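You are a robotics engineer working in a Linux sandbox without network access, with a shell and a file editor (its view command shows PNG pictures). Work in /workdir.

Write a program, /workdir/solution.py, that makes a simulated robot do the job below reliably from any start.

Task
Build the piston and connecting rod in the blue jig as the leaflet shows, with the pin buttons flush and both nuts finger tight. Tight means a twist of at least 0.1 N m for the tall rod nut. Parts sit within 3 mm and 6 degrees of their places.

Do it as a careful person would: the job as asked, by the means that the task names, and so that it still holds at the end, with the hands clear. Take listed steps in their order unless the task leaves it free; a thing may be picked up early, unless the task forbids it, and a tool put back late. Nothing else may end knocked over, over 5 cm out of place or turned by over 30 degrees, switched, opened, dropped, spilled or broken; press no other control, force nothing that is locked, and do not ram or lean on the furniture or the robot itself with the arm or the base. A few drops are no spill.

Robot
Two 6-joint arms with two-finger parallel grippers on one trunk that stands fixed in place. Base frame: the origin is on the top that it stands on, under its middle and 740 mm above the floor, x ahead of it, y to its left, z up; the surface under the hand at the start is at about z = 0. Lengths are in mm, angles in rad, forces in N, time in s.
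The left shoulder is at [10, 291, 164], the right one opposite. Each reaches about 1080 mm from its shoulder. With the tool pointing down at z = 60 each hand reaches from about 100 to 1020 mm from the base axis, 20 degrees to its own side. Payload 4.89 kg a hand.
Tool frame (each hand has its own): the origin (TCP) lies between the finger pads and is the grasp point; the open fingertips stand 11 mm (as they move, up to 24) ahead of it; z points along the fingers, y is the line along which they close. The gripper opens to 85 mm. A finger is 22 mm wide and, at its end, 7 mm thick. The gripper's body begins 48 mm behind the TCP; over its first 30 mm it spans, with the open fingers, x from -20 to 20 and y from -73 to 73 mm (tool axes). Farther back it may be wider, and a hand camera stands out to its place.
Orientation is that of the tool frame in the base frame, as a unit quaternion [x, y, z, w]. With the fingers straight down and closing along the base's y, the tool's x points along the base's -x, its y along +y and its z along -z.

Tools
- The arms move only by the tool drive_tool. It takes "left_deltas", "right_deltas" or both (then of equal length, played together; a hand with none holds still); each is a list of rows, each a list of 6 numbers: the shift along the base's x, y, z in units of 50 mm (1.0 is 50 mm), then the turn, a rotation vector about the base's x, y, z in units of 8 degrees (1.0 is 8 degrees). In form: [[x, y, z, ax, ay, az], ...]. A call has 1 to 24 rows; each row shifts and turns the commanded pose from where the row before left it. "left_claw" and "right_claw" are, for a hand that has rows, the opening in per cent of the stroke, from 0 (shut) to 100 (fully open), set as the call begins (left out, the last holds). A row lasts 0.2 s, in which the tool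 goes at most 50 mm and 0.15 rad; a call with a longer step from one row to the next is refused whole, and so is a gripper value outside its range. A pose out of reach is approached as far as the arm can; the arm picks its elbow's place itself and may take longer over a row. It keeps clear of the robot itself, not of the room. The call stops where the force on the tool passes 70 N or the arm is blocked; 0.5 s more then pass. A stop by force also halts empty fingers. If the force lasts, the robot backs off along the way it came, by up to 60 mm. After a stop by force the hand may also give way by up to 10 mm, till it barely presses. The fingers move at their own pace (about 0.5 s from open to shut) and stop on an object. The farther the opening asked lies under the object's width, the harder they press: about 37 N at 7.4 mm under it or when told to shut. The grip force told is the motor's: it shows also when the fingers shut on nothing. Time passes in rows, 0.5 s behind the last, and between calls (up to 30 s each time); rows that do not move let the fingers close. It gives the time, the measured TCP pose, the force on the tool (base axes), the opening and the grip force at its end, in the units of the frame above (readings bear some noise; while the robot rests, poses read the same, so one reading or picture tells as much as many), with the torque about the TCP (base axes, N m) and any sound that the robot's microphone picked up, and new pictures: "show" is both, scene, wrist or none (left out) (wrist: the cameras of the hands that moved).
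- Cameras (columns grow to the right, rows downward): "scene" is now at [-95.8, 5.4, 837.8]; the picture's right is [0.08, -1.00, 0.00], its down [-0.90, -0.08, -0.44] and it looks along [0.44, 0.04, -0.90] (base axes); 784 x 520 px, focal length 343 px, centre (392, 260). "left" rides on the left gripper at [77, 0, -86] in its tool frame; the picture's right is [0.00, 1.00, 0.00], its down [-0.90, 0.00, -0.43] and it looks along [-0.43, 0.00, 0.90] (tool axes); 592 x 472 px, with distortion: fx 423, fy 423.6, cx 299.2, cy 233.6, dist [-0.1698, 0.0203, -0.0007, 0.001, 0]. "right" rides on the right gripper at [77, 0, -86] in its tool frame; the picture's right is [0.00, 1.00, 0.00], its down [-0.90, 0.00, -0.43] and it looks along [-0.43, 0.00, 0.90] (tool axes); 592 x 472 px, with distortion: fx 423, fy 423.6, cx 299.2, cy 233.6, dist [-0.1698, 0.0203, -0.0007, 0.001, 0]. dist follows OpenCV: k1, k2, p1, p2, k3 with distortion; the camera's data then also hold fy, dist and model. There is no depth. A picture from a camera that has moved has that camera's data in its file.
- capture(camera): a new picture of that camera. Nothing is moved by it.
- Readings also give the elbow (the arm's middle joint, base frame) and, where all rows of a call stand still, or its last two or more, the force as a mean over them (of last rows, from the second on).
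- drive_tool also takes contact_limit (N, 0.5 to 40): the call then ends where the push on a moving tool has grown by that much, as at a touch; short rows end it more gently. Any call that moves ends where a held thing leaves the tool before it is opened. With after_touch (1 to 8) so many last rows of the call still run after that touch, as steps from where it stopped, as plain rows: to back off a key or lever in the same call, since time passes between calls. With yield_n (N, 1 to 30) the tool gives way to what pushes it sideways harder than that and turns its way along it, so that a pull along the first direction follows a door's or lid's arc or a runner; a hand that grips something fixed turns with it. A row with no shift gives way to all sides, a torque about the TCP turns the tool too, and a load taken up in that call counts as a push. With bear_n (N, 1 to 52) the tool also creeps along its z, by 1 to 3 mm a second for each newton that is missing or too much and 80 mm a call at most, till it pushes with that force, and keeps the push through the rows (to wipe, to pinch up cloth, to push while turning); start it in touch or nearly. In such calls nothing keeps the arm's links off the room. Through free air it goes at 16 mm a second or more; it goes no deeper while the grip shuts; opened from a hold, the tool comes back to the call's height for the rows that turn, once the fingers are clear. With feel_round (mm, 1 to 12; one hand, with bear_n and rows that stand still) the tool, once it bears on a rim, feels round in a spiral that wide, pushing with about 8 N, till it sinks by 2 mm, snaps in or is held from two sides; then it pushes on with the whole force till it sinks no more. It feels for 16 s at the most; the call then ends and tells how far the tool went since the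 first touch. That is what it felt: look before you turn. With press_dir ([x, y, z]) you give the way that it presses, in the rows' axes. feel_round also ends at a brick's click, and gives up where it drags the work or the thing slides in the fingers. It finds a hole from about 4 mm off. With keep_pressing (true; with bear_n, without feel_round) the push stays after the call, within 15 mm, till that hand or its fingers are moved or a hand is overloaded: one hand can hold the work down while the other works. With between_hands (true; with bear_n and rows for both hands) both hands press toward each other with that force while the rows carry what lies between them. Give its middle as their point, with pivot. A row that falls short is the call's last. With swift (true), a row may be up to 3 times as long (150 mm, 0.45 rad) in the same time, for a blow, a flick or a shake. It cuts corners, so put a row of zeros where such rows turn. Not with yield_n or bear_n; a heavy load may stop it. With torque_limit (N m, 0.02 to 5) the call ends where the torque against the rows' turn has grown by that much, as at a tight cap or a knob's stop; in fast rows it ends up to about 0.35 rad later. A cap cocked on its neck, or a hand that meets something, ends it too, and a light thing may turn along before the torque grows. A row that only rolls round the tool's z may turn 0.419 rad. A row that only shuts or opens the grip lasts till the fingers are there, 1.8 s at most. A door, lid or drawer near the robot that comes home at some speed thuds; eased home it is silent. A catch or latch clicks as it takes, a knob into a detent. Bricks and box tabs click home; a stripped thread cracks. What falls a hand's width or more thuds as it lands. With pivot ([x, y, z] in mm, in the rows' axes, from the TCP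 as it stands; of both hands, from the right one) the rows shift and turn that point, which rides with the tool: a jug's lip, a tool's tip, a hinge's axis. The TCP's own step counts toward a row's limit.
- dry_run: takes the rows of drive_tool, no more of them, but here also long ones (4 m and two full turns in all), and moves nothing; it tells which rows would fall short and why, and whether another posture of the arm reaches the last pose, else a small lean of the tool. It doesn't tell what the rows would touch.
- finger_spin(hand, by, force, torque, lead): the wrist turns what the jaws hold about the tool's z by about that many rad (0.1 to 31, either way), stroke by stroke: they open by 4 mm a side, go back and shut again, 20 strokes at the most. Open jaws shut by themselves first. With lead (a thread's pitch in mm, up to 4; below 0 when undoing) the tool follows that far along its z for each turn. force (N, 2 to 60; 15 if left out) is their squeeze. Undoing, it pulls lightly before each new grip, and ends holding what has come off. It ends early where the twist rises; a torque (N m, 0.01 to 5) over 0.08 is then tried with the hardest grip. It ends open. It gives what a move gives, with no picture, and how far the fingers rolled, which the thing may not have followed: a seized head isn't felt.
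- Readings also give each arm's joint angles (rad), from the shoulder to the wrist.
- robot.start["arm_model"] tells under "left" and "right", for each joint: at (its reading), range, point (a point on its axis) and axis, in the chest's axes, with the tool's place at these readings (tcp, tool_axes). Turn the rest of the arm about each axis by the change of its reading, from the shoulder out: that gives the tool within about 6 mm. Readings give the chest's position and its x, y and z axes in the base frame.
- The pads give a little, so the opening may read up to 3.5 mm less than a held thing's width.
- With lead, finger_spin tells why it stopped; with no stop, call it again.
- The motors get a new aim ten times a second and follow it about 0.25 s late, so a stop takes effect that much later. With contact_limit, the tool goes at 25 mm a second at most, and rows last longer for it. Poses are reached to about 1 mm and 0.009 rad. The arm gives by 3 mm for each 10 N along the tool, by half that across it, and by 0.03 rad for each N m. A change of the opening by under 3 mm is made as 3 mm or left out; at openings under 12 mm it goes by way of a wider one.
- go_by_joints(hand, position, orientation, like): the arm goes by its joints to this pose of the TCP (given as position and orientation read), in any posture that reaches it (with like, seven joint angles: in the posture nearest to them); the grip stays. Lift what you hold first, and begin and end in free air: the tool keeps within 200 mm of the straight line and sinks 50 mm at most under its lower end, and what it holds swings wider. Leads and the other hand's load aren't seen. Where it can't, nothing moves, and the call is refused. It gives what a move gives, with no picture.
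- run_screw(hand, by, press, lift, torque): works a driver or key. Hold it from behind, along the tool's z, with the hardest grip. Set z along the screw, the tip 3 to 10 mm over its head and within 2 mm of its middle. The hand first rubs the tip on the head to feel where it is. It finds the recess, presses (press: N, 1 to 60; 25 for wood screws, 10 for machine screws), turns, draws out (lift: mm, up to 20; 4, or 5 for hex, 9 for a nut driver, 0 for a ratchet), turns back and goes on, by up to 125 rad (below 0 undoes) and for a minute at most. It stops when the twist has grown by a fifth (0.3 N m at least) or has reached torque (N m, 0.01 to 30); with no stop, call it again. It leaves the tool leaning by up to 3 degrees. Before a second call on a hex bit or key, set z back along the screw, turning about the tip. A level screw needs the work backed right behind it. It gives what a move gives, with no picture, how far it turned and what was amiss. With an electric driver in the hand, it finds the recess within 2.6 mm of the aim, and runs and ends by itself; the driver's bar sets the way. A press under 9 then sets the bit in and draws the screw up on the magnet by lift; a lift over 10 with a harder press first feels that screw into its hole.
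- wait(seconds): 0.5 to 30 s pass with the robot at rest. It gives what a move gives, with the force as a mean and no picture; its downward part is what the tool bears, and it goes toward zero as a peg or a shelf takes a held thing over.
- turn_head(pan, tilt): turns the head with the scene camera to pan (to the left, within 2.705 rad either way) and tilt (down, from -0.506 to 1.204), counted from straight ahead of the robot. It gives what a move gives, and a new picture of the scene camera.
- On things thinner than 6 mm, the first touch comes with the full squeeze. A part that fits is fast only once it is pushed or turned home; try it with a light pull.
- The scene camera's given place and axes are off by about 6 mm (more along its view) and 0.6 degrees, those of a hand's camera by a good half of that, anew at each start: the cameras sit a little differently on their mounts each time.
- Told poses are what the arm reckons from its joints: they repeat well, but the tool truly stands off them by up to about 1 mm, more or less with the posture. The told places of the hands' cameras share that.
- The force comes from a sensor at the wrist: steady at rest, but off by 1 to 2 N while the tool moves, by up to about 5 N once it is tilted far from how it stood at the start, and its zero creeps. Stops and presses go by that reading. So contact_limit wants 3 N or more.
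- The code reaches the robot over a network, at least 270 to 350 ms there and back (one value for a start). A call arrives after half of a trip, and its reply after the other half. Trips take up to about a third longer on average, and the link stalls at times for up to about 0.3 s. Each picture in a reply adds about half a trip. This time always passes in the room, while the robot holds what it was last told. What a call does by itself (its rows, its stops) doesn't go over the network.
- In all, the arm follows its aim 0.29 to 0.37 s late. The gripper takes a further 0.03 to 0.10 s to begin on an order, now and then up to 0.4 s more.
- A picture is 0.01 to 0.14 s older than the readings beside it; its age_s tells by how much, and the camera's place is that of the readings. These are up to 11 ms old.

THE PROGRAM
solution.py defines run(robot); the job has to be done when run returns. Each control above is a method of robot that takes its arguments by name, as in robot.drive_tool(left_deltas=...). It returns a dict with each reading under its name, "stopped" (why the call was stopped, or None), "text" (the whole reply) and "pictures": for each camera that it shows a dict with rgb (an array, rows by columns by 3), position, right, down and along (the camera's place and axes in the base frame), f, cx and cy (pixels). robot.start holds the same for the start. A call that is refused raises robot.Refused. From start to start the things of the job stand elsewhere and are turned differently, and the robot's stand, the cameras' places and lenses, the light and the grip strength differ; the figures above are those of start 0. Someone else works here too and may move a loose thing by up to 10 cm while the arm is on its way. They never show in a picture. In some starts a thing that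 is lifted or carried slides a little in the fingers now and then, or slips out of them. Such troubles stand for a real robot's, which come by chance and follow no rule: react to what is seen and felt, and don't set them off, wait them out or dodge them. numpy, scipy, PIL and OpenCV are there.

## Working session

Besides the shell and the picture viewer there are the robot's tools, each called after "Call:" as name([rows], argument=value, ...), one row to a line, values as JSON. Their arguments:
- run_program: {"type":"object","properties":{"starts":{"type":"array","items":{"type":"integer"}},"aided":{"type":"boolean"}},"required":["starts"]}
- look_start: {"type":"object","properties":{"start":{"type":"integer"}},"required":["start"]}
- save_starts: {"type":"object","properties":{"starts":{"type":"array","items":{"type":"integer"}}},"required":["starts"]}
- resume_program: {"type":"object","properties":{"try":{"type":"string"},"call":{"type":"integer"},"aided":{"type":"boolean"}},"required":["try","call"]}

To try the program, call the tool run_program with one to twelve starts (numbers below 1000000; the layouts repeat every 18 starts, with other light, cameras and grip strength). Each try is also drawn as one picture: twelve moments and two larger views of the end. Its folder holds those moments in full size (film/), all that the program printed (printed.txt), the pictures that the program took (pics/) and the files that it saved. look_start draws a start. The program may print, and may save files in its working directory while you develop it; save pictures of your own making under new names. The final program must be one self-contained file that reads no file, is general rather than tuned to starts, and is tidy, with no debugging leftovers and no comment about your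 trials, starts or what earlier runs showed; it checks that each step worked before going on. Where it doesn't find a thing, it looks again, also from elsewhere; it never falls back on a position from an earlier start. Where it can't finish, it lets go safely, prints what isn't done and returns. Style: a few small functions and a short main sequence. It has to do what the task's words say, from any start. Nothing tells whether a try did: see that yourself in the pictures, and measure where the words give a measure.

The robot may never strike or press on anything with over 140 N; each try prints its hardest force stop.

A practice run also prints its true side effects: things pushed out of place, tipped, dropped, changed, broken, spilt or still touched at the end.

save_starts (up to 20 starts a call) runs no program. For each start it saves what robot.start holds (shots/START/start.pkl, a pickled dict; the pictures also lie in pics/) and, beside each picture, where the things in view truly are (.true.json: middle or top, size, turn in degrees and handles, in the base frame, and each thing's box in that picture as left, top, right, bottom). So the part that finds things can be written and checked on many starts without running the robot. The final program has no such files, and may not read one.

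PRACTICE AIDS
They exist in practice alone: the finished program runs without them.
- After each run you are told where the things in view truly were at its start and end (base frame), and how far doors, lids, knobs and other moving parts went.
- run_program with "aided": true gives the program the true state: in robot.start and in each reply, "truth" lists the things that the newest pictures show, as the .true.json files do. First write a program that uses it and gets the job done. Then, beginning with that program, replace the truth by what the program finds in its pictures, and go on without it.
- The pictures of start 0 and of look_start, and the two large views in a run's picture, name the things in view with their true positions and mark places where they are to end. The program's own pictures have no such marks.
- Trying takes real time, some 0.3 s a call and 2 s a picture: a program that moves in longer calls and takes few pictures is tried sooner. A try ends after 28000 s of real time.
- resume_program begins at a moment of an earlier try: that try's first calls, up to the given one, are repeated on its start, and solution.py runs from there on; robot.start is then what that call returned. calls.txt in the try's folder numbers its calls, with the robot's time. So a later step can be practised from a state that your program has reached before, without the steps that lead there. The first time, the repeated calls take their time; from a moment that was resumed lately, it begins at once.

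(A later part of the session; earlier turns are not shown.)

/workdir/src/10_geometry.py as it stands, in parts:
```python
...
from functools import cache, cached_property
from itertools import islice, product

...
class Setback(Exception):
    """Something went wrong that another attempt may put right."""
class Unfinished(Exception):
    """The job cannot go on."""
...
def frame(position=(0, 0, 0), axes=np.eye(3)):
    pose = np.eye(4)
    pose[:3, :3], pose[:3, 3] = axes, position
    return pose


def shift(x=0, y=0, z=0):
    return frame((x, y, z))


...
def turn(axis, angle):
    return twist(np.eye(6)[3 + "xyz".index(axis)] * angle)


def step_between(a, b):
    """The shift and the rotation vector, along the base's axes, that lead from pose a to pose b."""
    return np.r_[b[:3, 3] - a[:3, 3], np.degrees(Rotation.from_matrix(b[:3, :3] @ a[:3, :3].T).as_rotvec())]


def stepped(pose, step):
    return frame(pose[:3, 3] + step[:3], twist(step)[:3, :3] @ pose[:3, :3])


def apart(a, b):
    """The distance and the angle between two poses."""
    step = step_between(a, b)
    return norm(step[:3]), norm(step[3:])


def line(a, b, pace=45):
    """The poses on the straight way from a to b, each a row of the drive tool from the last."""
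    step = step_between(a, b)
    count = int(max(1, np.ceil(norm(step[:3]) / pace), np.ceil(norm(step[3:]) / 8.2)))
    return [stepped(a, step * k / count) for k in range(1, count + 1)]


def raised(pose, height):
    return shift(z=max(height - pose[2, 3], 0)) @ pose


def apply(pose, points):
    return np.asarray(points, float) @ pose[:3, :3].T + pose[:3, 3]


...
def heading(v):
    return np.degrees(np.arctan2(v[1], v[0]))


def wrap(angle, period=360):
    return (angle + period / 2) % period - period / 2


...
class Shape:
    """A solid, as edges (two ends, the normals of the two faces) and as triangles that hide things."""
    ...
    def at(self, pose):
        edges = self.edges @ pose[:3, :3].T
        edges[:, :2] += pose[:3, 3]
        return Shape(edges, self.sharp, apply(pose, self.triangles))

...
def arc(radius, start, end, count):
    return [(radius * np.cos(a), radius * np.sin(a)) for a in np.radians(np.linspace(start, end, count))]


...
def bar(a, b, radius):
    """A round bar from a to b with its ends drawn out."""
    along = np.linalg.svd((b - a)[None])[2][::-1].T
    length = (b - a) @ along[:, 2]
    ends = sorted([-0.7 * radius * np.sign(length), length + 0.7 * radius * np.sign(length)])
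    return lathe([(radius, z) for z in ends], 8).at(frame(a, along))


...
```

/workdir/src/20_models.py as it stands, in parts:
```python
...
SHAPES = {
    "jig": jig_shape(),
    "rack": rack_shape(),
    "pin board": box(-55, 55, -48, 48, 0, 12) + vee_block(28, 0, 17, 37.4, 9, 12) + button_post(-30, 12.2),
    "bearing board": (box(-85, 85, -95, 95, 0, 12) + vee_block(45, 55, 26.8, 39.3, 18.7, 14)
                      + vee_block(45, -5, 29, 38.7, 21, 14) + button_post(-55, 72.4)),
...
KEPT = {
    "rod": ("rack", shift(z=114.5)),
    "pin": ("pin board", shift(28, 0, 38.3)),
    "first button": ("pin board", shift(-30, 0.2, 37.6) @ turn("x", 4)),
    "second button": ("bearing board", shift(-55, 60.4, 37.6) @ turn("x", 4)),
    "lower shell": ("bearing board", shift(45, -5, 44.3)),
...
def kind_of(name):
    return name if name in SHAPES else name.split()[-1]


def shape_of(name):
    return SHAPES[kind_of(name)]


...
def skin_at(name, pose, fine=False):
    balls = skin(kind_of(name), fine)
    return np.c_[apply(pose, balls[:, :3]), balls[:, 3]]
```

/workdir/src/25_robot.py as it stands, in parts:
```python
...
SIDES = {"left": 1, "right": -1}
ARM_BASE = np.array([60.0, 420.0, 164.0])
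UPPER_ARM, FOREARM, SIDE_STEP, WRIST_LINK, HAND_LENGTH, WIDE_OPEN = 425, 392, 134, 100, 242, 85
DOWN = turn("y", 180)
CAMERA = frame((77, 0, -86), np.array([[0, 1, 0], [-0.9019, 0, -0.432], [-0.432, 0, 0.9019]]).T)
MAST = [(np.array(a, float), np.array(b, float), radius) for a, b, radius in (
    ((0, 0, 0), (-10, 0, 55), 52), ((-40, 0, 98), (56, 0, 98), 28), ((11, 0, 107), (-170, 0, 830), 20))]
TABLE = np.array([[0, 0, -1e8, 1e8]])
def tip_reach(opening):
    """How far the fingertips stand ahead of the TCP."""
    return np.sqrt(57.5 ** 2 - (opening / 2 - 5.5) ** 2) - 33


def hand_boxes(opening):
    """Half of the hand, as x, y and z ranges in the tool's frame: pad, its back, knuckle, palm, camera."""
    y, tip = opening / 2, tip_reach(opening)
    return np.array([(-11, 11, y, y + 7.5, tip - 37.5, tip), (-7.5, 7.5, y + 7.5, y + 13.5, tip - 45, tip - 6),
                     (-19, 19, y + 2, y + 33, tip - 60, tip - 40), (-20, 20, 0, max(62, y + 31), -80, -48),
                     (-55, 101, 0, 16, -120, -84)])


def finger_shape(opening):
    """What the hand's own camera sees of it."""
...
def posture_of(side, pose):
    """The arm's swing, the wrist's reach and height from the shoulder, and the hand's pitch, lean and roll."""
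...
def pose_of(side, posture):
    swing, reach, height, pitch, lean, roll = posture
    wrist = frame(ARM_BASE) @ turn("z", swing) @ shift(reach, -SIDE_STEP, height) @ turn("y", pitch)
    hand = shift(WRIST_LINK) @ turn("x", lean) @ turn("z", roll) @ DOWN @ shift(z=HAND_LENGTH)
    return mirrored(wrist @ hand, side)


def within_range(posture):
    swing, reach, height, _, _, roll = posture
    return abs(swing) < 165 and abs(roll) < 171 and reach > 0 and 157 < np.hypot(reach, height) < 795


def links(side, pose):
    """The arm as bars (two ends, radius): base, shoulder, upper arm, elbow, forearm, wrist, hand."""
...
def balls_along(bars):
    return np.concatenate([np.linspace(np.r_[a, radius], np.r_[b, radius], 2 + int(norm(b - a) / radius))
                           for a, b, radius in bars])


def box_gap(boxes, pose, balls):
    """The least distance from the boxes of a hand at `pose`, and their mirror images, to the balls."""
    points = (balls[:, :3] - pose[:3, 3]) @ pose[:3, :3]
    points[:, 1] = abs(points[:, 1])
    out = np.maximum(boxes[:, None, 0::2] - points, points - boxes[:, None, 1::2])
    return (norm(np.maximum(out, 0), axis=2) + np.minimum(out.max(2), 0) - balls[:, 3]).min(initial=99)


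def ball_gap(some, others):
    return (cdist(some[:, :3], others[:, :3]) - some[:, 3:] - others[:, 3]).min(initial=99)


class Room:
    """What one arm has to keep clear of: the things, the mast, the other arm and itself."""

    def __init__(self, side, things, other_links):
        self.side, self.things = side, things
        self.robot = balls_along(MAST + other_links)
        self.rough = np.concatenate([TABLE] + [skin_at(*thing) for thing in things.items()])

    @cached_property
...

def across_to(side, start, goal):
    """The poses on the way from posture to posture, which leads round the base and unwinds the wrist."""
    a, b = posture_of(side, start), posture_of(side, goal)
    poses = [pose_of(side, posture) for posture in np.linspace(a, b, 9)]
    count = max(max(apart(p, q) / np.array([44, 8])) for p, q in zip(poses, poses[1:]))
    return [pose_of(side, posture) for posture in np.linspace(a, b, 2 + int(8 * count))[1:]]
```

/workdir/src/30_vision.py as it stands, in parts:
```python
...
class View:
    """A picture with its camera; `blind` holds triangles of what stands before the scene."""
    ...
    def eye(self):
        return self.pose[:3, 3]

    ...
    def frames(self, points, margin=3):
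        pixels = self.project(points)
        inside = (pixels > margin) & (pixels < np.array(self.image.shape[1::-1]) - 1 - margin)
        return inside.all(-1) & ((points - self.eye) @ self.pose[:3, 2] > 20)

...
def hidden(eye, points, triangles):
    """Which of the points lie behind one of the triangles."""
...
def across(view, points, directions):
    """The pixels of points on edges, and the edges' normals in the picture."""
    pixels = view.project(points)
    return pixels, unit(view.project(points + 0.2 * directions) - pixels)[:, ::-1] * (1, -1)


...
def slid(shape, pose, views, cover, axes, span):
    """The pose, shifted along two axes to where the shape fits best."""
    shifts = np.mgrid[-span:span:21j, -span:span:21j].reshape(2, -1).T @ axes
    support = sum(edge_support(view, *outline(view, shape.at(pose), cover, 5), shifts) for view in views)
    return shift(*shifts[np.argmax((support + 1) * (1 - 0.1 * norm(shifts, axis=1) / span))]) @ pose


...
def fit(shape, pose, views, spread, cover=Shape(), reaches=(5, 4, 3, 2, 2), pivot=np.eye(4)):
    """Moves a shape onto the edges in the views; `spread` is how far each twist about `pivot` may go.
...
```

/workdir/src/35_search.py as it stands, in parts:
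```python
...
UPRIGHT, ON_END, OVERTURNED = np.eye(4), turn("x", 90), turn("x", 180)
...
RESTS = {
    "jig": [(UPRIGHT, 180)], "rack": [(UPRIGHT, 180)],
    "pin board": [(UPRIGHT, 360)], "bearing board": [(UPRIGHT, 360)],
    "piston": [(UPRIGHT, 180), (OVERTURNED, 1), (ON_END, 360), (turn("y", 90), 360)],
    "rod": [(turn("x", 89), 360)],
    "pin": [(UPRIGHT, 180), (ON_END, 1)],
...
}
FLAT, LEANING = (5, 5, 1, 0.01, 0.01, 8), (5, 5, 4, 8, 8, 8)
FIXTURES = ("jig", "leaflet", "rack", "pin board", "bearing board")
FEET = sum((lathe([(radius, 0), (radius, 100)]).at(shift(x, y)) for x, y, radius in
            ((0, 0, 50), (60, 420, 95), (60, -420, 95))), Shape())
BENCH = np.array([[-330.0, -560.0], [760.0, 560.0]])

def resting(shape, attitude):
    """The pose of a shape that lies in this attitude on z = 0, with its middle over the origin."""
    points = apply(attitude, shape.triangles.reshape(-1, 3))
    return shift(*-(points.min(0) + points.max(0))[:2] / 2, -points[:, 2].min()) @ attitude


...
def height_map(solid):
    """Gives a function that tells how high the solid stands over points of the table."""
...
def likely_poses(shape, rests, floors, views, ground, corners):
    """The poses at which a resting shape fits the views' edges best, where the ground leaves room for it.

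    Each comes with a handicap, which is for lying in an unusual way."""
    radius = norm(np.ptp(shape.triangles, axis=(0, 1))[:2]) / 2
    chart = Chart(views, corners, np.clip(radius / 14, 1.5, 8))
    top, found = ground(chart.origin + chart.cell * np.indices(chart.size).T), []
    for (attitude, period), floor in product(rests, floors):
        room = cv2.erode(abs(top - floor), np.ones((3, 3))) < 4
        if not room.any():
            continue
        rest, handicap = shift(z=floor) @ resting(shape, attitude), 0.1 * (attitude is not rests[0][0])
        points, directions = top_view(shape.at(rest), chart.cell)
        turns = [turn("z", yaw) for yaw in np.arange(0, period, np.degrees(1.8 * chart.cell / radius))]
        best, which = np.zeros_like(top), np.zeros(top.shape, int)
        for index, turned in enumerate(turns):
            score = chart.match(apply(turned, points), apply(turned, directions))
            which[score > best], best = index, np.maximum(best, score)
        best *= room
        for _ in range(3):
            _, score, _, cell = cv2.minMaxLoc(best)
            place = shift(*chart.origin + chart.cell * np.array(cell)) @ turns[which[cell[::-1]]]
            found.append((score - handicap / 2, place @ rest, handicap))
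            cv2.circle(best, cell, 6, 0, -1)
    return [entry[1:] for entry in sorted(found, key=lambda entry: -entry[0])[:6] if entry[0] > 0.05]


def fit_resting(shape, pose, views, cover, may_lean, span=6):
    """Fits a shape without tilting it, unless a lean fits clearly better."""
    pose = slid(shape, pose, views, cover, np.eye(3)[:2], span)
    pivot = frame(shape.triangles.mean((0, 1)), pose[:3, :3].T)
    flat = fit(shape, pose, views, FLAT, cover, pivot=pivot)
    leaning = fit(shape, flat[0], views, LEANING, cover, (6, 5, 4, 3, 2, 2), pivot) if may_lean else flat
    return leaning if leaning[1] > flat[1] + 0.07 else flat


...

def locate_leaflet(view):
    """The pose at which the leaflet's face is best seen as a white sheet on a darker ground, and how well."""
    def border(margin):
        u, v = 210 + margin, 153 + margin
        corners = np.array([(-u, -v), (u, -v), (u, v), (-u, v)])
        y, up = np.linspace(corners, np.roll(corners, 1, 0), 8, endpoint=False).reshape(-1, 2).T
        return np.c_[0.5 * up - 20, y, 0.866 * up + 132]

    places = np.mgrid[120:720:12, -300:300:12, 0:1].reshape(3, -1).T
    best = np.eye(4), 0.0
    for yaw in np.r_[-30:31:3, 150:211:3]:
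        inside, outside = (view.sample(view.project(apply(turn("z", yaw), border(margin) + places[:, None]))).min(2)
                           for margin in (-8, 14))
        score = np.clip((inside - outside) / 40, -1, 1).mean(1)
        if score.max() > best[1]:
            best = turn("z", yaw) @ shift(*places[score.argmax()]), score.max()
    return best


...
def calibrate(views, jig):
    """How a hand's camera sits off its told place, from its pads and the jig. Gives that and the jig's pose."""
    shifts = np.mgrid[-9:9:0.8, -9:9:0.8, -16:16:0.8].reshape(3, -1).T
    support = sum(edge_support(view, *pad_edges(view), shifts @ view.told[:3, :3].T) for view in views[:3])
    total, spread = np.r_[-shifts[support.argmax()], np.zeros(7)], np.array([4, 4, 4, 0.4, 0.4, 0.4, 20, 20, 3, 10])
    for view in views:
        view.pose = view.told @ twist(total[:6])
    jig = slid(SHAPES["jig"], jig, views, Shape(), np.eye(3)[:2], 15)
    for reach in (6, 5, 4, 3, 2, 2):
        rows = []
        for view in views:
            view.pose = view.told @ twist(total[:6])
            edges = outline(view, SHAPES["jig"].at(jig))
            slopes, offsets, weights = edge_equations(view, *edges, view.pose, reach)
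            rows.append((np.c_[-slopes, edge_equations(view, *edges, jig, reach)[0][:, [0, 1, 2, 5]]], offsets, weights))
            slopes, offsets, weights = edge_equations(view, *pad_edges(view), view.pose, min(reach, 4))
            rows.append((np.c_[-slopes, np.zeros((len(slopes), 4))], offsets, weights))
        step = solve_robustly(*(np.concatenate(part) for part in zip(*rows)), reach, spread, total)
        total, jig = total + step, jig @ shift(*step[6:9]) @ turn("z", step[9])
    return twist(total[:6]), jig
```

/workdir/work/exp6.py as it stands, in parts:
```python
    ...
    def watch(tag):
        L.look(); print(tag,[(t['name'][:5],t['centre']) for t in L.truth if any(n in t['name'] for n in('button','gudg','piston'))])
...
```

```bash
cd /workdir/src && python3 - <<'E'
import re
def sub(path, old, new):
    s=open(path).read(); assert s.count(old)==1,(path,old,s.count(old)); open(path,'w').write(s.replace(old,new))

# ---- robot
s=open('25_robot.py').read()
a=s.index('class Room:'); b=s.index('def across_to')
s=s[:a]+'''def swing_limits(side, pose, things):
    """How far an arm can swing before its shoulder's housing meets something tall, or might."""
    swing = posture_of(side, pose)[0]
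    if "rack" not in things:
        return -165, max(swing, -5) + 1
    balls = np.concatenate([skin_at(*thing) for thing in things.items()])
    tall = balls[balls[:, 2] > 105, :2] * (1, SIDES[side]) - ARM_BASE[:2]
    met = heading(tall[norm(tall, axis=1) < 222].T) + 90
    return min(met[met < swing].max(initial=-185) + 20, swing - 1), max(met[met >= swing].min(initial=185) - 20, swing + 1)


class Room:
    """What one arm has to keep clear of: the things, the mast, the other arm and itself."""

    def __init__(self, side, swings, things, other_links):
        self.side, self.swings, self.things, self.known = side, swings, things, {}
        self.robot = balls_along(MAST + other_links)
        self.rough = np.concatenate([TABLE] + [skin_at(*thing) for thing in things.items()])

    @cached_property
    def fine(self):
        points = [skin_at(*thing, True)[:, :3] for thing in self.things.items()]
        return KDTree(np.concatenate([np.zeros((0, 3))] + points), balanced_tree=False)

    def clearance(self, pose, opening, load=None):
        """How near the hand and its load come to the things; -99 where the arm cannot stand so."""
        posture = posture_of(self.side, pose)
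        if not (within_range(posture) and self.swings[0] < posture[0] < self.swings[1]):
            return -99
        boxes, bars = hand_boxes(opening), links(self.side, pose)
        arm = balls_along(bars[2:8])[3:]
        whole = boxes if load is None else np.r_[boxes, [load]]
        if min(box_gap(whole, pose, np.r_[self.robot, balls_along(bars[:3])]), ball_gap(arm, self.robot)) < 12:
            return -99
        near = self.rough[norm(self.rough[:, :3] - pose[:3, 3], axis=1) - self.rough[:, 3] < 220]
        fingers = box_gap(boxes[:2], pose, near)
        if fingers < 4:
            points = self.fine.data[self.fine.query_ball_point(pose[:3, 3], 32 + opening / 2)]
            fingers = box_gap(boxes[:2], pose, np.r_[TABLE, np.c_[points, np.zeros(len(points))]])
        return min(fingers, box_gap(whole[2:], pose, near), ball_gap(arm, self.rough[::3]))

    def crowding(self, poses, opening, least=0.3):
        """The cost of a tight fit at these poses: infinite where less than `least` is left."""
        cost = 0
        for pose in poses:
            key = np.round(pose * 50).astype(int).tobytes(), opening
            if key not in self.known:
                self.known[key] = self.clearance(pose, opening)
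            if self.known[key] < least:
                return np.inf
            cost = max(cost, 60 / (1 + max(self.known[key], 0)))
        return cost

    def route(self, start, goal, opening, load=None):
        """The lowest clear way up, across and down to the goal, or None."""
        for height in np.arange(max(min(start[2, 3], goal[2, 3]), 110), 600, 30):
            top = raised(goal, height)
            way = [raised(start, height)] + across_to(self.side, raised(start, height), top)
            if all(self.clearance(pose, opening, load) > 22 for pose in way[len(way) // 2::-1] + way[len(way) // 2:]):
                clear = all(self.clearance(pose, opening) > 0 for pose in line(top, goal, 30))
                return way + [top, goal] if clear else None
        return None


'''+s[b:]
s=s.replace("return abs(swing) < 165 and abs(roll) < 171","return abs(roll) < 171").replace("swing, reach, height, _, _, roll = posture","_, reach, height, _, _, roll = posture")
open('25_robot.py','w').write(s)

# ---- vision
s=open('30_vision.py').read()
s+='''

def refit(shape, pose, views, spread, cover, pivot, axes, span):
    """Fits a shape where it is expected, unless it fits clearly better after a shift along the two axes."""
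    here, there = (fit(shape, start, views, spread, cover, pivot=pivot)
                   for start in (pose, slid(shape, pose, views, cover, axes, span)))
    return there if there[1] > here[1] + 0.05 else here
'''
open('30_vision.py','w').write(s)

# ---- search
s=open('35_search.py').read()
a=s.index('def fit_resting'); b=s.index('def locate_leaflet')
s=s[:a]+'''def level_pivot(shape, pose):
    """The base's axes at the middle of a shape, in the shape's frame."""
    return frame(middle(shape), pose[:3, :3].T)


def fit_resting(shape, pose, views, cover, may_lean, span=6):
    """Fits a shape without tilting it, unless a lean fits clearly better."""
    pose, pivot = slid(shape, pose, views, cover, LEVEL, span), level_pivot(shape, pose)
    flat = fit(shape, pose, views, FLAT, cover, pivot=pivot)
    leaning = fit(shape, flat[0], views, LEANING, cover, (6, 5, 4, 3, 2, 2), pivot) if may_lean else flat
    return leaning if leaning[1] > flat[1] + 0.07 else flat


def locate(name, shape, views, cover, corners=BENCH, haunts=()):
    """Where in the views a thing rests, among the things in `cover`, and how well it fits there.

    It may rest on the table, on a board or at one of its haunts."""
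    loose, ground = kind_of(name) not in FIXTURES, height_map(cover + FEET)

    def tried(pose, handicap, free=True):
        place = apply(pose, middle(shape))
        near = sorted((view for view in views if view.frames(place)), key=lambda view: norm(view.eye - place))[:5]
        pose, quality = fit_resting(shape, pose, near, cover, loose, 6 if loose else 16) if near else (pose, 0)
        points = skin_at(name, pose)
        sunk = free and np.mean(np.maximum(points[:, 2], 0) < ground(points) - 3) > 0.15
        return 0 if sunk else quality - handicap, pose, handicap, free

    guesses = likely_poses(shape, RESTS[kind_of(name)], (0, 11) if loose else (0,), views, ground, corners)
    found = [tried(*guess) for guess in guesses] + [tried(pose, 0, False) for pose in haunts]
    for _, pose, *rest in sorted(found, key=lambda entry: -entry[0])[:2]:
        pivot = level_pivot(shape, pose)
        found += [tried(pose @ pivot @ turn("z", yaw) @ inv(pivot), *rest) for yaw in (-10, 0, 10)]
    quality, pose = max(found, key=lambda entry: entry[0], default=(0, np.eye(4)))[:2]
    return pose, quality


'''+s[b:]
s=s.replace("FLAT, LEANING = (5, 5, 1, 0.01, 0.01, 8), (5, 5, 4, 8, 8, 8)","FLAT, LEANING, LEVEL = (5, 5, 1, 0.01, 0.01, 8), (5, 5, 4, 8, 8, 8), np.eye(3)[:2]")
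s=s.replace("np.clip(radius / 14, 1.5, 8)","np.clip(radius / 20, 1.5, 6)").replace("for _ in range(3):\n            _, score","for _ in range(5):\n            _, score").replace("[:6] if entry[0] > 0.05","[:8] if entry[0] > 0.05")
s=s.replace("views, Shape(), np.eye(3)[:2], 15)","views, Shape(), LEVEL, 15)")
s=s.replace('''def resting(shape, attitude):''','''def middle(shape):
    return (shape.triangles.min((0, 1)) + shape.triangles.max((0, 1))) / 2


def resting(shape, attitude):''')
open('35_search.py','w').write(s)
E
cat > 40_arms.py <<'E'


# ---------------------------------------------------------------- moving and looking

ROW_UNITS = np.array([50, 50, 50, 8, 8, 8])
ASIDE, FAR_ASIDE, PARKING_HEIGHT = 20, 120, 600


class Arm:
    """One arm, with what it was last told, what it holds and how its camera sits."""

    def __init__(self, robot, side):
        self.robot, self.side, self.reading = robot, side, robot.start
        self.bias, self.mount = np.eye(4), np.eye(4)
        self.aim, self.opening = self.pose, self.width
        self.holds = self.grip = self.exit = None
        self.busy = False

    @property
    def pose(self):
        axes = Rotation.from_quat(self.reading[self.side + "_orientation"]).as_matrix()
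        return self.bias @ frame(self.reading[self.side + "_position"], axes)

    @property
    def width(self):
        return self.reading[self.side + "_width"]

    @property
    def parked(self):
        return posture_of(self.side, self.aim)[2] > PARKING_HEIGHT - 30

    @property
    def load(self):
        """The box about the held part, in the tool's frame."""
        if self.holds is None:
            return None
        points = skin_at(self.holds, inv(self.grip))[:, :3]
        return np.c_[points.min(0) - 2, points.max(0) + 2].ravel()

    def rows(self, poses):
        steps = [step_between(a, b) / ROW_UNITS for a, b in zip([self.aim] + poses, poses)]
        return {self.side + "_deltas": np.array(steps).tolist()}

    def drive(self, poses, opening=None, **limits):
        """Plays one row for each pose. Gives the reason if the robot stopped."""
        self.opening = self.opening if opening is None else min(opening, WIDE_OPEN)
        claw = {self.side + "_claw": 100 * self.opening / WIDE_OPEN} if opening is not None else {}
        self.reading = self.robot.drive_tool(**self.rows(poses), **claw, **limits)
        miss = step_between(poses[-1], self.pose)
        lost = self.reading["stopped"] or norm(miss[:3]) > 3 or norm(miss[3:]) > 2
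        self.aim = self.pose if lost else stepped(poses[-1], miss * (0 if limits else 0.5))
        watch(self, poses, limits)  # dev
        return self.reading["stopped"]

    def glide(self, poses, pace=45, opening=None, **limits):
        """Moves through the poses on straight lines. Gives the reason if the robot stopped."""
        poses = [p for a, b in zip([self.aim] + poses, poses) for p in line(a, b, pace)]
        while poses:
            poses = line(self.aim, poses[0], 49) + poses[1:]
            if self.drive(poses[:24], opening, **limits):
                return self.reading["stopped"]
            poses = poses[24:]
        return None

    def move(self, poses, pace=45, opening=None, **limits):
        """Glides to the last pose, or raises a setback."""
        stopped = self.glide(poses, pace, opening, **limits)
        if stopped or apart(self.pose, poses[-1])[0] > 5:
            raise Setback(f"the {self.side} arm did not get there ({(stopped or 'it fell short')[:100]})")

    def settle(self, pose):
        for _ in range(3):
            if any(np.greater(apart(self.pose, pose), (0.6, 0.5))):
                self.move([pose], 10)

    def set_jaws(self, opening):
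        self.drive([self.aim], opening)

    def back_off(self):
        """Leaves a tight place by the way that was noted on entering it."""
        if self.exit is not None:
            self.glide([self.exit], 5, contact_limit=25)
        self.exit, self.busy = None, False

    def fault(self, poses):
        """Why the arm could not go through the poses, if so."""
        try:
            reply = self.robot.dry_run(**self.rows(poses))
        except self.robot.Refused as refusal:
            return str(refusal)
        return None if "every row is in reach" in reply else reply["text"]


class Cell:
    """The two arms and what is known of the things about them."""

    def __init__(self, robot):
        self.robot = robot
        self.arms = [Arm(robot, side) for side in SIDES]
        self.things, self.last_seen = {}, {}
        self.kept, self.built = list(KEPT), []

    def parts_in(self, holder):
        return [name for name in self.kept if KEPT[name][0] == holder]

    def place(self, name, pose):
        self.things[name] = self.last_seen[name] = pose
        for part in self.parts_in(name):
            self.place(part, pose @ KEPT[part][1])

    def forget(self, name):
        self.kept = [part for part in self.kept if part != name]
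        for thing in [name] + self.parts_in(name):
            self.things.pop(thing, None)

    def shape(self, name):
        """A thing's shape, with the parts that it keeps."""
        return sum((shape_of(part).at(KEPT[part][1]) for part in self.parts_in(name)), shape_of(name))

    def solid(self, names=None, without=()):
        """The known things, or some of them, as one shape."""
        names = self.things if names is None else names
        return sum((shape_of(name).at(self.things[name]) for name in names if name not in without), Shape())

    def other(self, arm):
        return self.arms[arm is self.arms[0]]

    def free_arms(self):
        return [arm for arm in self.arms if not arm.busy and arm.holds is None]

    def parking(self, arm, swing):
        """Where a hand will be once it has been asked to swing aside."""
        now = posture_of(arm.side, arm.aim)[0]
        swing = min(swing, swing_limits(arm.side, arm.aim, self.things)[1] - 3)
        if arm.busy or arm.parked and now > swing - 3:
            return arm.aim
        return pose_of(arm.side, (max(swing, now), 330, PARKING_HEIGHT, 0, 0, 0))

    def room(self, arm, swing=FAR_ASIDE, without=None):
        """The room that an arm has once the other has swung aside; with no swing, the other stays."""
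        other = self.other(arm)
        things = {name: pose for name, pose in self.things.items() if name != without}
        return Room(arm.side, swing_limits(arm.side, arm.aim, things), things,
                    links(other.side, other.aim if swing is None else self.parking(other, swing)))

    def look(self, arm):
        view = View(self.robot.capture(camera=arm.side)["pictures"][arm.side])
        view.opening, view.tool = arm.width, arm.bias @ view.told @ inv(CAMERA)
        view.pose = arm.bias @ view.told @ arm.mount
        bars = MAST + links(arm.side, arm.pose)[:3] + links(self.other(arm).side, self.other(arm).pose)
        view.blind = sum((bar(*link) for link in bars), finger_shape(arm.width).at(view.tool)).triangles
        return view


def cheapest(options, surcharge):
    """Yields options by cost plus surcharge. They come sorted by cost; few surcharges get worked out."""
    waiting = []
    for index, (cost, *option) in enumerate(options):
        while waiting and waiting[0][0] <= cost:
            yield heapq.heappop(waiting)[2]
        cost += surcharge(*option)
        if cost < np.inf:
            heapq.heappush(waiting, (cost, index, option))
    yield from (option for _, _, option in sorted(waiting))


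def by_cost(options):
    return sorted(options, key=lambda option: option[0])


def follow(arm, route, opening=None):
    """Goes up first, so that the corner is not cut and the jaws open in free air."""
    if apart(arm.aim, route[0])[0] > 3:
        arm.move(route[:1])
    arm.move(route[1:], opening=opening)


def park(cell, arm, swing=ASIDE):
    goal = cell.parking(arm, swing)
    if goal is not arm.aim:
        route = cell.room(arm, None).route(arm.aim, goal, arm.width, arm.load)
        if route is None:
            raise Setback(f"the {arm.side} arm has no way out")
        follow(arm, route)


def travel(cell, arm, goal, opening=None, then=()):
    """Takes the hand to the goal, provided that it can go on to the poses in `then`. Tells whether it did."""
    widest = max(arm.width, opening or 0)
    for swing in (ASIDE, FAR_ASIDE):
        room = cell.room(arm, swing)
        route = room.route(arm.aim, goal, widest, arm.load)
        if route is None or any(room.clearance(pose, opening or widest) == -99 for pose in then):
            continue
        park(cell, cell.other(arm), swing)
        trial = route[:1] + route[-2:0:-(len(route) // 5 + 1)][::-1] + [goal]
        for pose in then:
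            leg = across_to(arm.side, trial[-1], pose)
            trial += leg[::-max(len(leg) // 4 + 1, 6)][::-1]
        fault = arm.fault(trial[:24])
        if fault is None:
            follow(arm, route, opening)
            return True
        note("fault", arm.side, fault[:150])  # dev
        if "other arm" not in fault:
            break
    return False


def look_at(cell, target, distance, yaw=None, slant=0, arms=None):
    """A picture of the target, taken as nearly as can be with the hand at this yaw and the sight at this slant."""
    def camera_stops(arm):
        room, roll = cell.room(arm), posture_of(arm.side, arm.aim)[5]
        for turned, slanted in product(range(0, 360, 30), {slant, 0, 20, 35}):
            sight = frame(target) @ turn("z", turned) @ turn("y", -slanted) @ shift(z=distance)
            pose = sight @ turn("y", 15) @ DOWN @ frame(-CAMERA[:3, 3])
            change = abs(posture_of(arm.side, pose)[5] - roll) / 8 if yaw is None else abs(wrap(turned - yaw))
            yield change + abs(slanted - slant) + effort(arm, target), arm, room, pose, sight[:3, 3]

    def blocked(arm, room, pose, eye):
        sight = np.c_[np.linspace(0.9 * target + 0.1 * eye, eye, 12), np.zeros(12)]
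        free = (room.clearance(pose, WIDE_OPEN) > 22
                and ball_gap(sight, np.r_[room.robot, balls_along(links(arm.side, pose)[:3])]) > 10)
        return 100 * hidden(eye, target[None] + (0, 0, 8), cover)[0] if free else np.inf

    cover = cell.solid().triangles
    stops = by_cost(stop for arm in arms or cell.free_arms() for stop in camera_stops(arm))
    for arm, _, pose, _ in islice(cheapest(stops, blocked), 12):
        if travel(cell, arm, pose, WIDE_OPEN):
            return [cell.look(arm)]
    return []


def effort(arm, place):
    """The cost of using this arm at this place: for coming out of its parking, and for reaching across."""
    return 30 * arm.parked + 0.2 * max(-place[1] * SIDES[arm.side], 0)
E
cat > 50_find.py <<'E'


# ---------------------------------------------------------------- getting to know the bench

INNER_STOPS, OUTER_STOPS = (np.array([(390, y, 0), (110, y, 0), (110, -y, 0), (390, -y, 0)], float) for y in (110, 330))
CERTAIN, SURE, LIKELY = 0.55, 0.4, 0.22


def around(place, span):
    return np.clip(place[:2] + np.array([[-span], [span]]), *BENCH)


def tour(cell, stops, arms=None):
    return [view for stop in stops for view in look_at(cell, stop, 430, arms=arms)]


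def searches(cell, name):
    """Where to look for a thing next, and which part of the bench to search then: near its last place, then all."""
    if name in cell.last_seen:
        place = np.r_[np.clip(cell.last_seen[name][:2, 3], *BENCH), 0]
        yield [place], around(place, 140)
        yield [place + step for step in ((90, 90, 0), (-90, 90, 0), (-90, -90, 0), (90, -90, 0))], around(place, 260)
    yield np.r_[OUTER_STOPS[:2], INNER_STOPS, OUTER_STOPS[2:]], BENCH
    yield [np.array([x, y, 0.0]) for x, y in ((560, -330), (250, -220), (-120, -150), (-120, 150), (250, 220), (560, 330))], BENCH


def find(cell, name, views, haunts=()):
    """Finds a thing in the views or in new ones, which it adds to them. Unless it is certain, it looks closely."""
    shape, cover = cell.shape(name), cell.solid()
    for stops, corners in chain([((), BENCH)] if views else [], searches(cell, name)):
        views += tour(cell, stops)
        for _ in range(2):
            pose, quality = locate(name, shape, views, cover, corners, haunts)
            note("locate", name, pose, quality)  # dev
            if quality < LIKELY:
                break
            if quality < CERTAIN or len(stops):
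                place, distance = apply(pose, middle(shape)), 200 + np.ptp(shape.triangles, axis=(0, 1)).max()
                close = [view for yaw in (-60, 60) for view in look_at(cell, place, distance, yaw, 20)]
                views += close
                pose, quality = locate(name, shape, close, cover, around(place, 20), haunts)
                note("closely", name, pose, quality)  # dev
            if quality > SURE:
                return cell.place(name, pose)
    raise Unfinished(f"the {name} was not found")


def set_up(cell, arm, views):
    """Finds how an arm's camera sits and how the arm errs, so that it sees the jig at its place on z = 0."""
    jig, new = cell.things["jig"], []
    for yaw, slant in ((-80, 30), (0, 10), (80, 30), (-150 * SIDES[arm.side], 20)):
        new += look_at(cell, jig[:3, 3] + (0, 0, 60), 360, yaw, slant, [arm])
    mount, seen = calibrate(new, jig) if len(new) > 1 else (None, None)
    if mount is None or fit(SHAPES["jig"], seen, new, [0.01] * 6, reaches=(2,))[1] < SURE:
        raise Setback(f"the {arm.side} camera does not agree with the jig")
    if views:
        cell.place("jig", shift(z=-seen[2, 3]) @ seen)
    arm.mount, arm.bias = mount, frame(cell.things["jig"][:3, 3] - seen[:3, 3])
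    arm.aim = arm.bias @ arm.aim
    note("set up", arm.side, seen, arm.bias[:3, 3])  # dev
    for view in views + new:
        view.pose, view.field = arm.bias @ view.told @ mount, None
    return views + new


def find_jig(cell, arm):
    """Finds the leaflet and the jig roughly, with one arm. Gives the views."""
    cell.place("leaflet", locate_leaflet(View(cell.robot.start["pictures"]["scene"]))[0])
    views = []
    for stops in (INNER_STOPS, INNER_STOPS * (1, 0, 1) + (60, 0, 0)):
        views += tour(cell, stops * (1, SIDES[arm.side], 1), [arm])
        pose, quality = locate("jig", SHAPES["jig"], views, cell.solid(["leaflet"]))
        note("jig", pose, quality)  # dev
        if quality > LIKELY:
            cell.place("jig", pose)
            return views
    raise Unfinished("the jig was not found")


def survey(cell):
    """Finds all things. The arm that is turned farther inward begins, as the rack may stand by a shoulder."""
    first, second = sorted(cell.arms, key=lambda arm: posture_of(arm.side, arm.aim)[0])
    for arm in cell.arms:
        arm.aim, arm.bias, arm.mount = inv(arm.bias) @ arm.aim, np.eye(4), np.eye(4)
    cell.things.clear()
    park(cell, second)
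    views = set_up(cell, first, find_jig(cell, first))
    second.busy = True
    find(cell, "rack", views)
    second.busy = False
    views += set_up(cell, second, [])
    views += tour(cell, OUTER_STOPS * (1, SIDES[second.side], 1))
    cell.place("leaflet", fit_resting(SHAPES["leaflet"], cell.things["leaflet"], views, Shape(), False, 20)[0])
    for name in ("bearing board", "pin board", "piston", "cap", "first nut", "second nut"):
        find(cell, name, views)
    jig = cell.things["jig"]
    if (inv(jig) @ cell.things["pin board"])[1, 3] > 0:
        cell.place("jig", jig @ turn("z", 180))
E
cat > 60_plan.py <<'E'


# ---------------------------------------------------------------- choosing grasps

# A grasp is the tool's pose in a part's frame, with the part's width there and the opening to come with.
Grasp = namedtuple("Grasp", "pose width opening cost")
# A goal is a pose for a part, the way from there to where it sets out, and the things to take sight on.
Goal = namedtuple("Goal", "pose way guides cost")

HOVER, SPARE, MOST_TILT = 40, 8, 50
HALF_TURNS = [UPRIGHT, turn("z", 180)]
ROLLS = [turn("y", angle) for angle in range(0, 360, 30)]
ROUND_ABOUT = {"pin": 1, "button": 1, "gauge": 1, "nut": 2}
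SYMMETRIES = {"piston": HALF_TURNS, "rod": HALF_TURNS, "shell": HALF_TURNS, "cap": HALF_TURNS, "button": ROLLS,
              "pin": [a @ b for a in HALF_TURNS for b in ROLLS], "gauge": [a @ b for a in HALF_TURNS for b in ROLLS],
              "nut": [turn("z", angle) for angle in range(0, 360, 60)]}

# Where a part can be pinched: point, turn of the closing line from y, width, how far the tips go past the
# point, how far the pads may be set off to the side, cost.
PINCHES = {
    "piston": [((0, 0, z), yaw, 56, 8, (0,), abs(yaw) / 2) for z in (38, 12) for yaw in (0, -20, 20, -55, 55, 90)],
    "rod": [((0, 0, -2.5), 90, 74, 3, (0, -8, 8), 0), ((0, 0, -10), 90, 74, 3, (0, -8, 8), 20)],
    "pin": [((0, -13, 0), 90, 14, 4, (-7, 7), 0)],
    "button": [((0, 1.2, 0), 90, 14, 2.5, (-8.5, 8.5), 0)],
    "shell": [((x, 0, z), 0, 25.2, 2.2, (0, -7, 7), abs(x)) for x, z in arc(20, 210, 330, 5)],
    "gauge": [((0, 0, 0), 0, 26, 5, (0,), 0), ((0, -6, 0), 90, 33.4, 4, (0, -7, 7), 30)],
    "cap": [((0, 0, 29), 0, 20, 4, (0,), 0), ((0, 0, 31), 0, 20, 4, (0, -7, 7), 8), ((0, 0, 10), 90, 73.4, 3, (0, -8, 8), 25)],
    "nut": [((0, 0, 11.5), 0, 13, 4, (0, -7, 7), 0), ((0, 0, 10), 90, 15, 3, (0, -7, 7), 50)],
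}


@cache
def grasps_of(kind):
    grasps = {}
    for (point, yaw, width, depth, offsets, cost), same in product(PINCHES[kind], SYMMETRIES[kind]):
        for swing, offset, flip in product(range(0, 360, 15), offsets, HALF_TURNS):
            pose = (same @ frame(point) @ turn("z", yaw) @ DOWN @ turn("y", swing)
                    @ shift(offset, 0, depth - tip_reach(width)) @ flip)
            for spare, extra in ((14, 0), (7, 10)):
                grasps[np.round(pose * 20).astype(int).tobytes(), spare] = Grasp(
                    pose, width, min(width + spare, WIDE_OPEN), cost + extra + abs(offset))
    return list(grasps.values())


def variants(name, goals):
    """The goals in all turns in which the part looks the same."""
    return [goal._replace(pose=goal.pose @ same) for goal in goals for same in SYMMETRIES[kind_of(name)]]


def tilts(parts, grips):
    """The tool's tilt for each pose of a part and each grip; infinite where it is too much."""
    angles = np.degrees(np.arccos(np.clip(-np.array(parts)[:, 2, :3] @ np.array(grips)[:, :3, 2].T, -1, 1)))
    return np.where(angles < MOST_TILT + 3 * (len(grips) == 1), angles, np.inf)


def taking_cost(room, tool, grasp):
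    hover = tool @ shift(z=-HOVER)
    return room.crowding([tool, tool @ shift(z=-15), hover, shift(z=60) @ hover], grasp.opening)


def putting_cost(room, goal, grip, width, least=0.3):
    tool = goal.pose @ grip
    way_in = [frame(share * goal.way) @ tool for share in (0, 1, 0.5, 0.2)]
    way_out = [tool, tool @ shift(z=-HOVER), shift(z=60) @ tool @ shift(z=-HOVER)]
    cost = room.crowding(way_in, width, least)
    return cost + room.crowding(way_out, min(width + SPARE, WIDE_OPEN), least) if cost < np.inf else cost


def plans(cell, name, goals, arms):
    """Yields arm, grasp and goal by which a part can be taken from where it is to a goal, the best first."""
    part, goals = cell.things[name], variants(name, goals)
    grasps = grasps_of(kind_of(name))
    costs = tilts([part], [grasp.pose for grasp in grasps])[0] + [grasp.cost for grasp in grasps]
    grasps, costs = [grasp for grasp, cost in zip(grasps, costs) if cost < np.inf], costs[costs < np.inf]
    costs = (costs + tilts([goal.pose for goal in goals], [grasp.pose for grasp in grasps])
             + [[goal.cost + 0.05 * apart(part, goal.pose)[1]] for goal in goals])
    costs = np.array([costs + effort(arm, part[:3, 3]) for arm in arms])
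    order = np.argsort(costs, axis=None)[:min(np.isfinite(costs).sum(), 100000)]
    rooms = {arm: (cell.room(arm), cell.room(arm, without=name)) for arm in arms}

    @cache
    def at_source(arm, index):
        tool, grasp = part @ grasps[index].pose, grasps[index]
        cost = taking_cost(rooms[arm][0], tool, grasp)
        return cost + rooms[arm][1].crowding([tool], grasp.width) if cost < np.inf else cost

    def surcharge(arm, goal, index):
        cost = at_source(arm, index)
        return cost + putting_cost(rooms[arm][1], goal, *grasps[index][:2]) if cost < np.inf else cost

    options = ((costs[a, g, k], arms[a], goals[g], k) for a, g, k in zip(*np.unravel_index(order, costs.shape)))
    return ((arm, grasps[index], goal) for arm, goal, index in cheapest(options, surcharge))


def placings(cell, arm, goals):
    """Yields the goals that the held part can be taken to, the best first."""
    goals, room, part = variants(arm.holds, goals), cell.room(arm), arm.pose @ inv(arm.grip)
    costs = tilts([goal.pose for goal in goals], [arm.grip])[:, 0]
    options = by_cost((cost + goal.cost + 0.05 * apart(part, goal.pose)[1], goal)
                      for cost, goal in zip(costs, goals) if cost < np.inf)
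    return (goal for goal, in cheapest(options, lambda goal: putting_cost(room, goal, arm.grip, arm.width, -1)))


def spare_goals(cell, name, final):
    """Places to set a part down at, in order to take it anew: the better, the more it lies as it finally shall."""
    kind, shape = kind_of(name), shape_of(name)
    spots = np.mgrid[150:411:20, -330:331:20].reshape(2, -1).T
    taken = np.concatenate([skin_at(*thing)[:, :2] for thing in cell.things.items() if thing[0] != name])
    free = cdist(spots, taken).min(1) - norm(np.ptp(shape.triangles, axis=(0, 1))) / 2
    costs = np.where(free > 15, 2000 / np.clip(free, 15, 70) + 0.1 * norm(spots - (330, 0), axis=1), np.inf)
    goals = []
    for _ in range(5):
        spot, cost = spots[costs.argmin()], costs.min()
        costs[norm(spots - spot, axis=1) < 90] = np.inf
        for (attitude, _), yaw in product(RESTS[kind], range(0, 360, 30)):
            upward = max((attitude @ same)[2, :3] @ final.pose[2, :3] for same in SYMMETRIES[kind])
            goals.append(Goal(shift(*spot) @ turn("z", yaw) @ resting(shape, attitude), np.array([0, 0, 25]), [],
                              cost + 2.5 * np.degrees(np.arccos(np.clip(upward, -1, 1)))))
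    if name in KEPT and kind != "button" and KEPT[name][0] in cell.things:
        holder, seat = KEPT[name]
        goals.append(Goal(cell.things[holder] @ seat, np.array([0, 0, 115 if kind == "rod" else 35]), [holder], 0))
    return [goal for goal in goals if goal.cost < np.inf]
E
sed -i 's/from itertools import islice, product/from itertools import chain, islice, product/' 10_geometry.py
```

```text
(no output)
```

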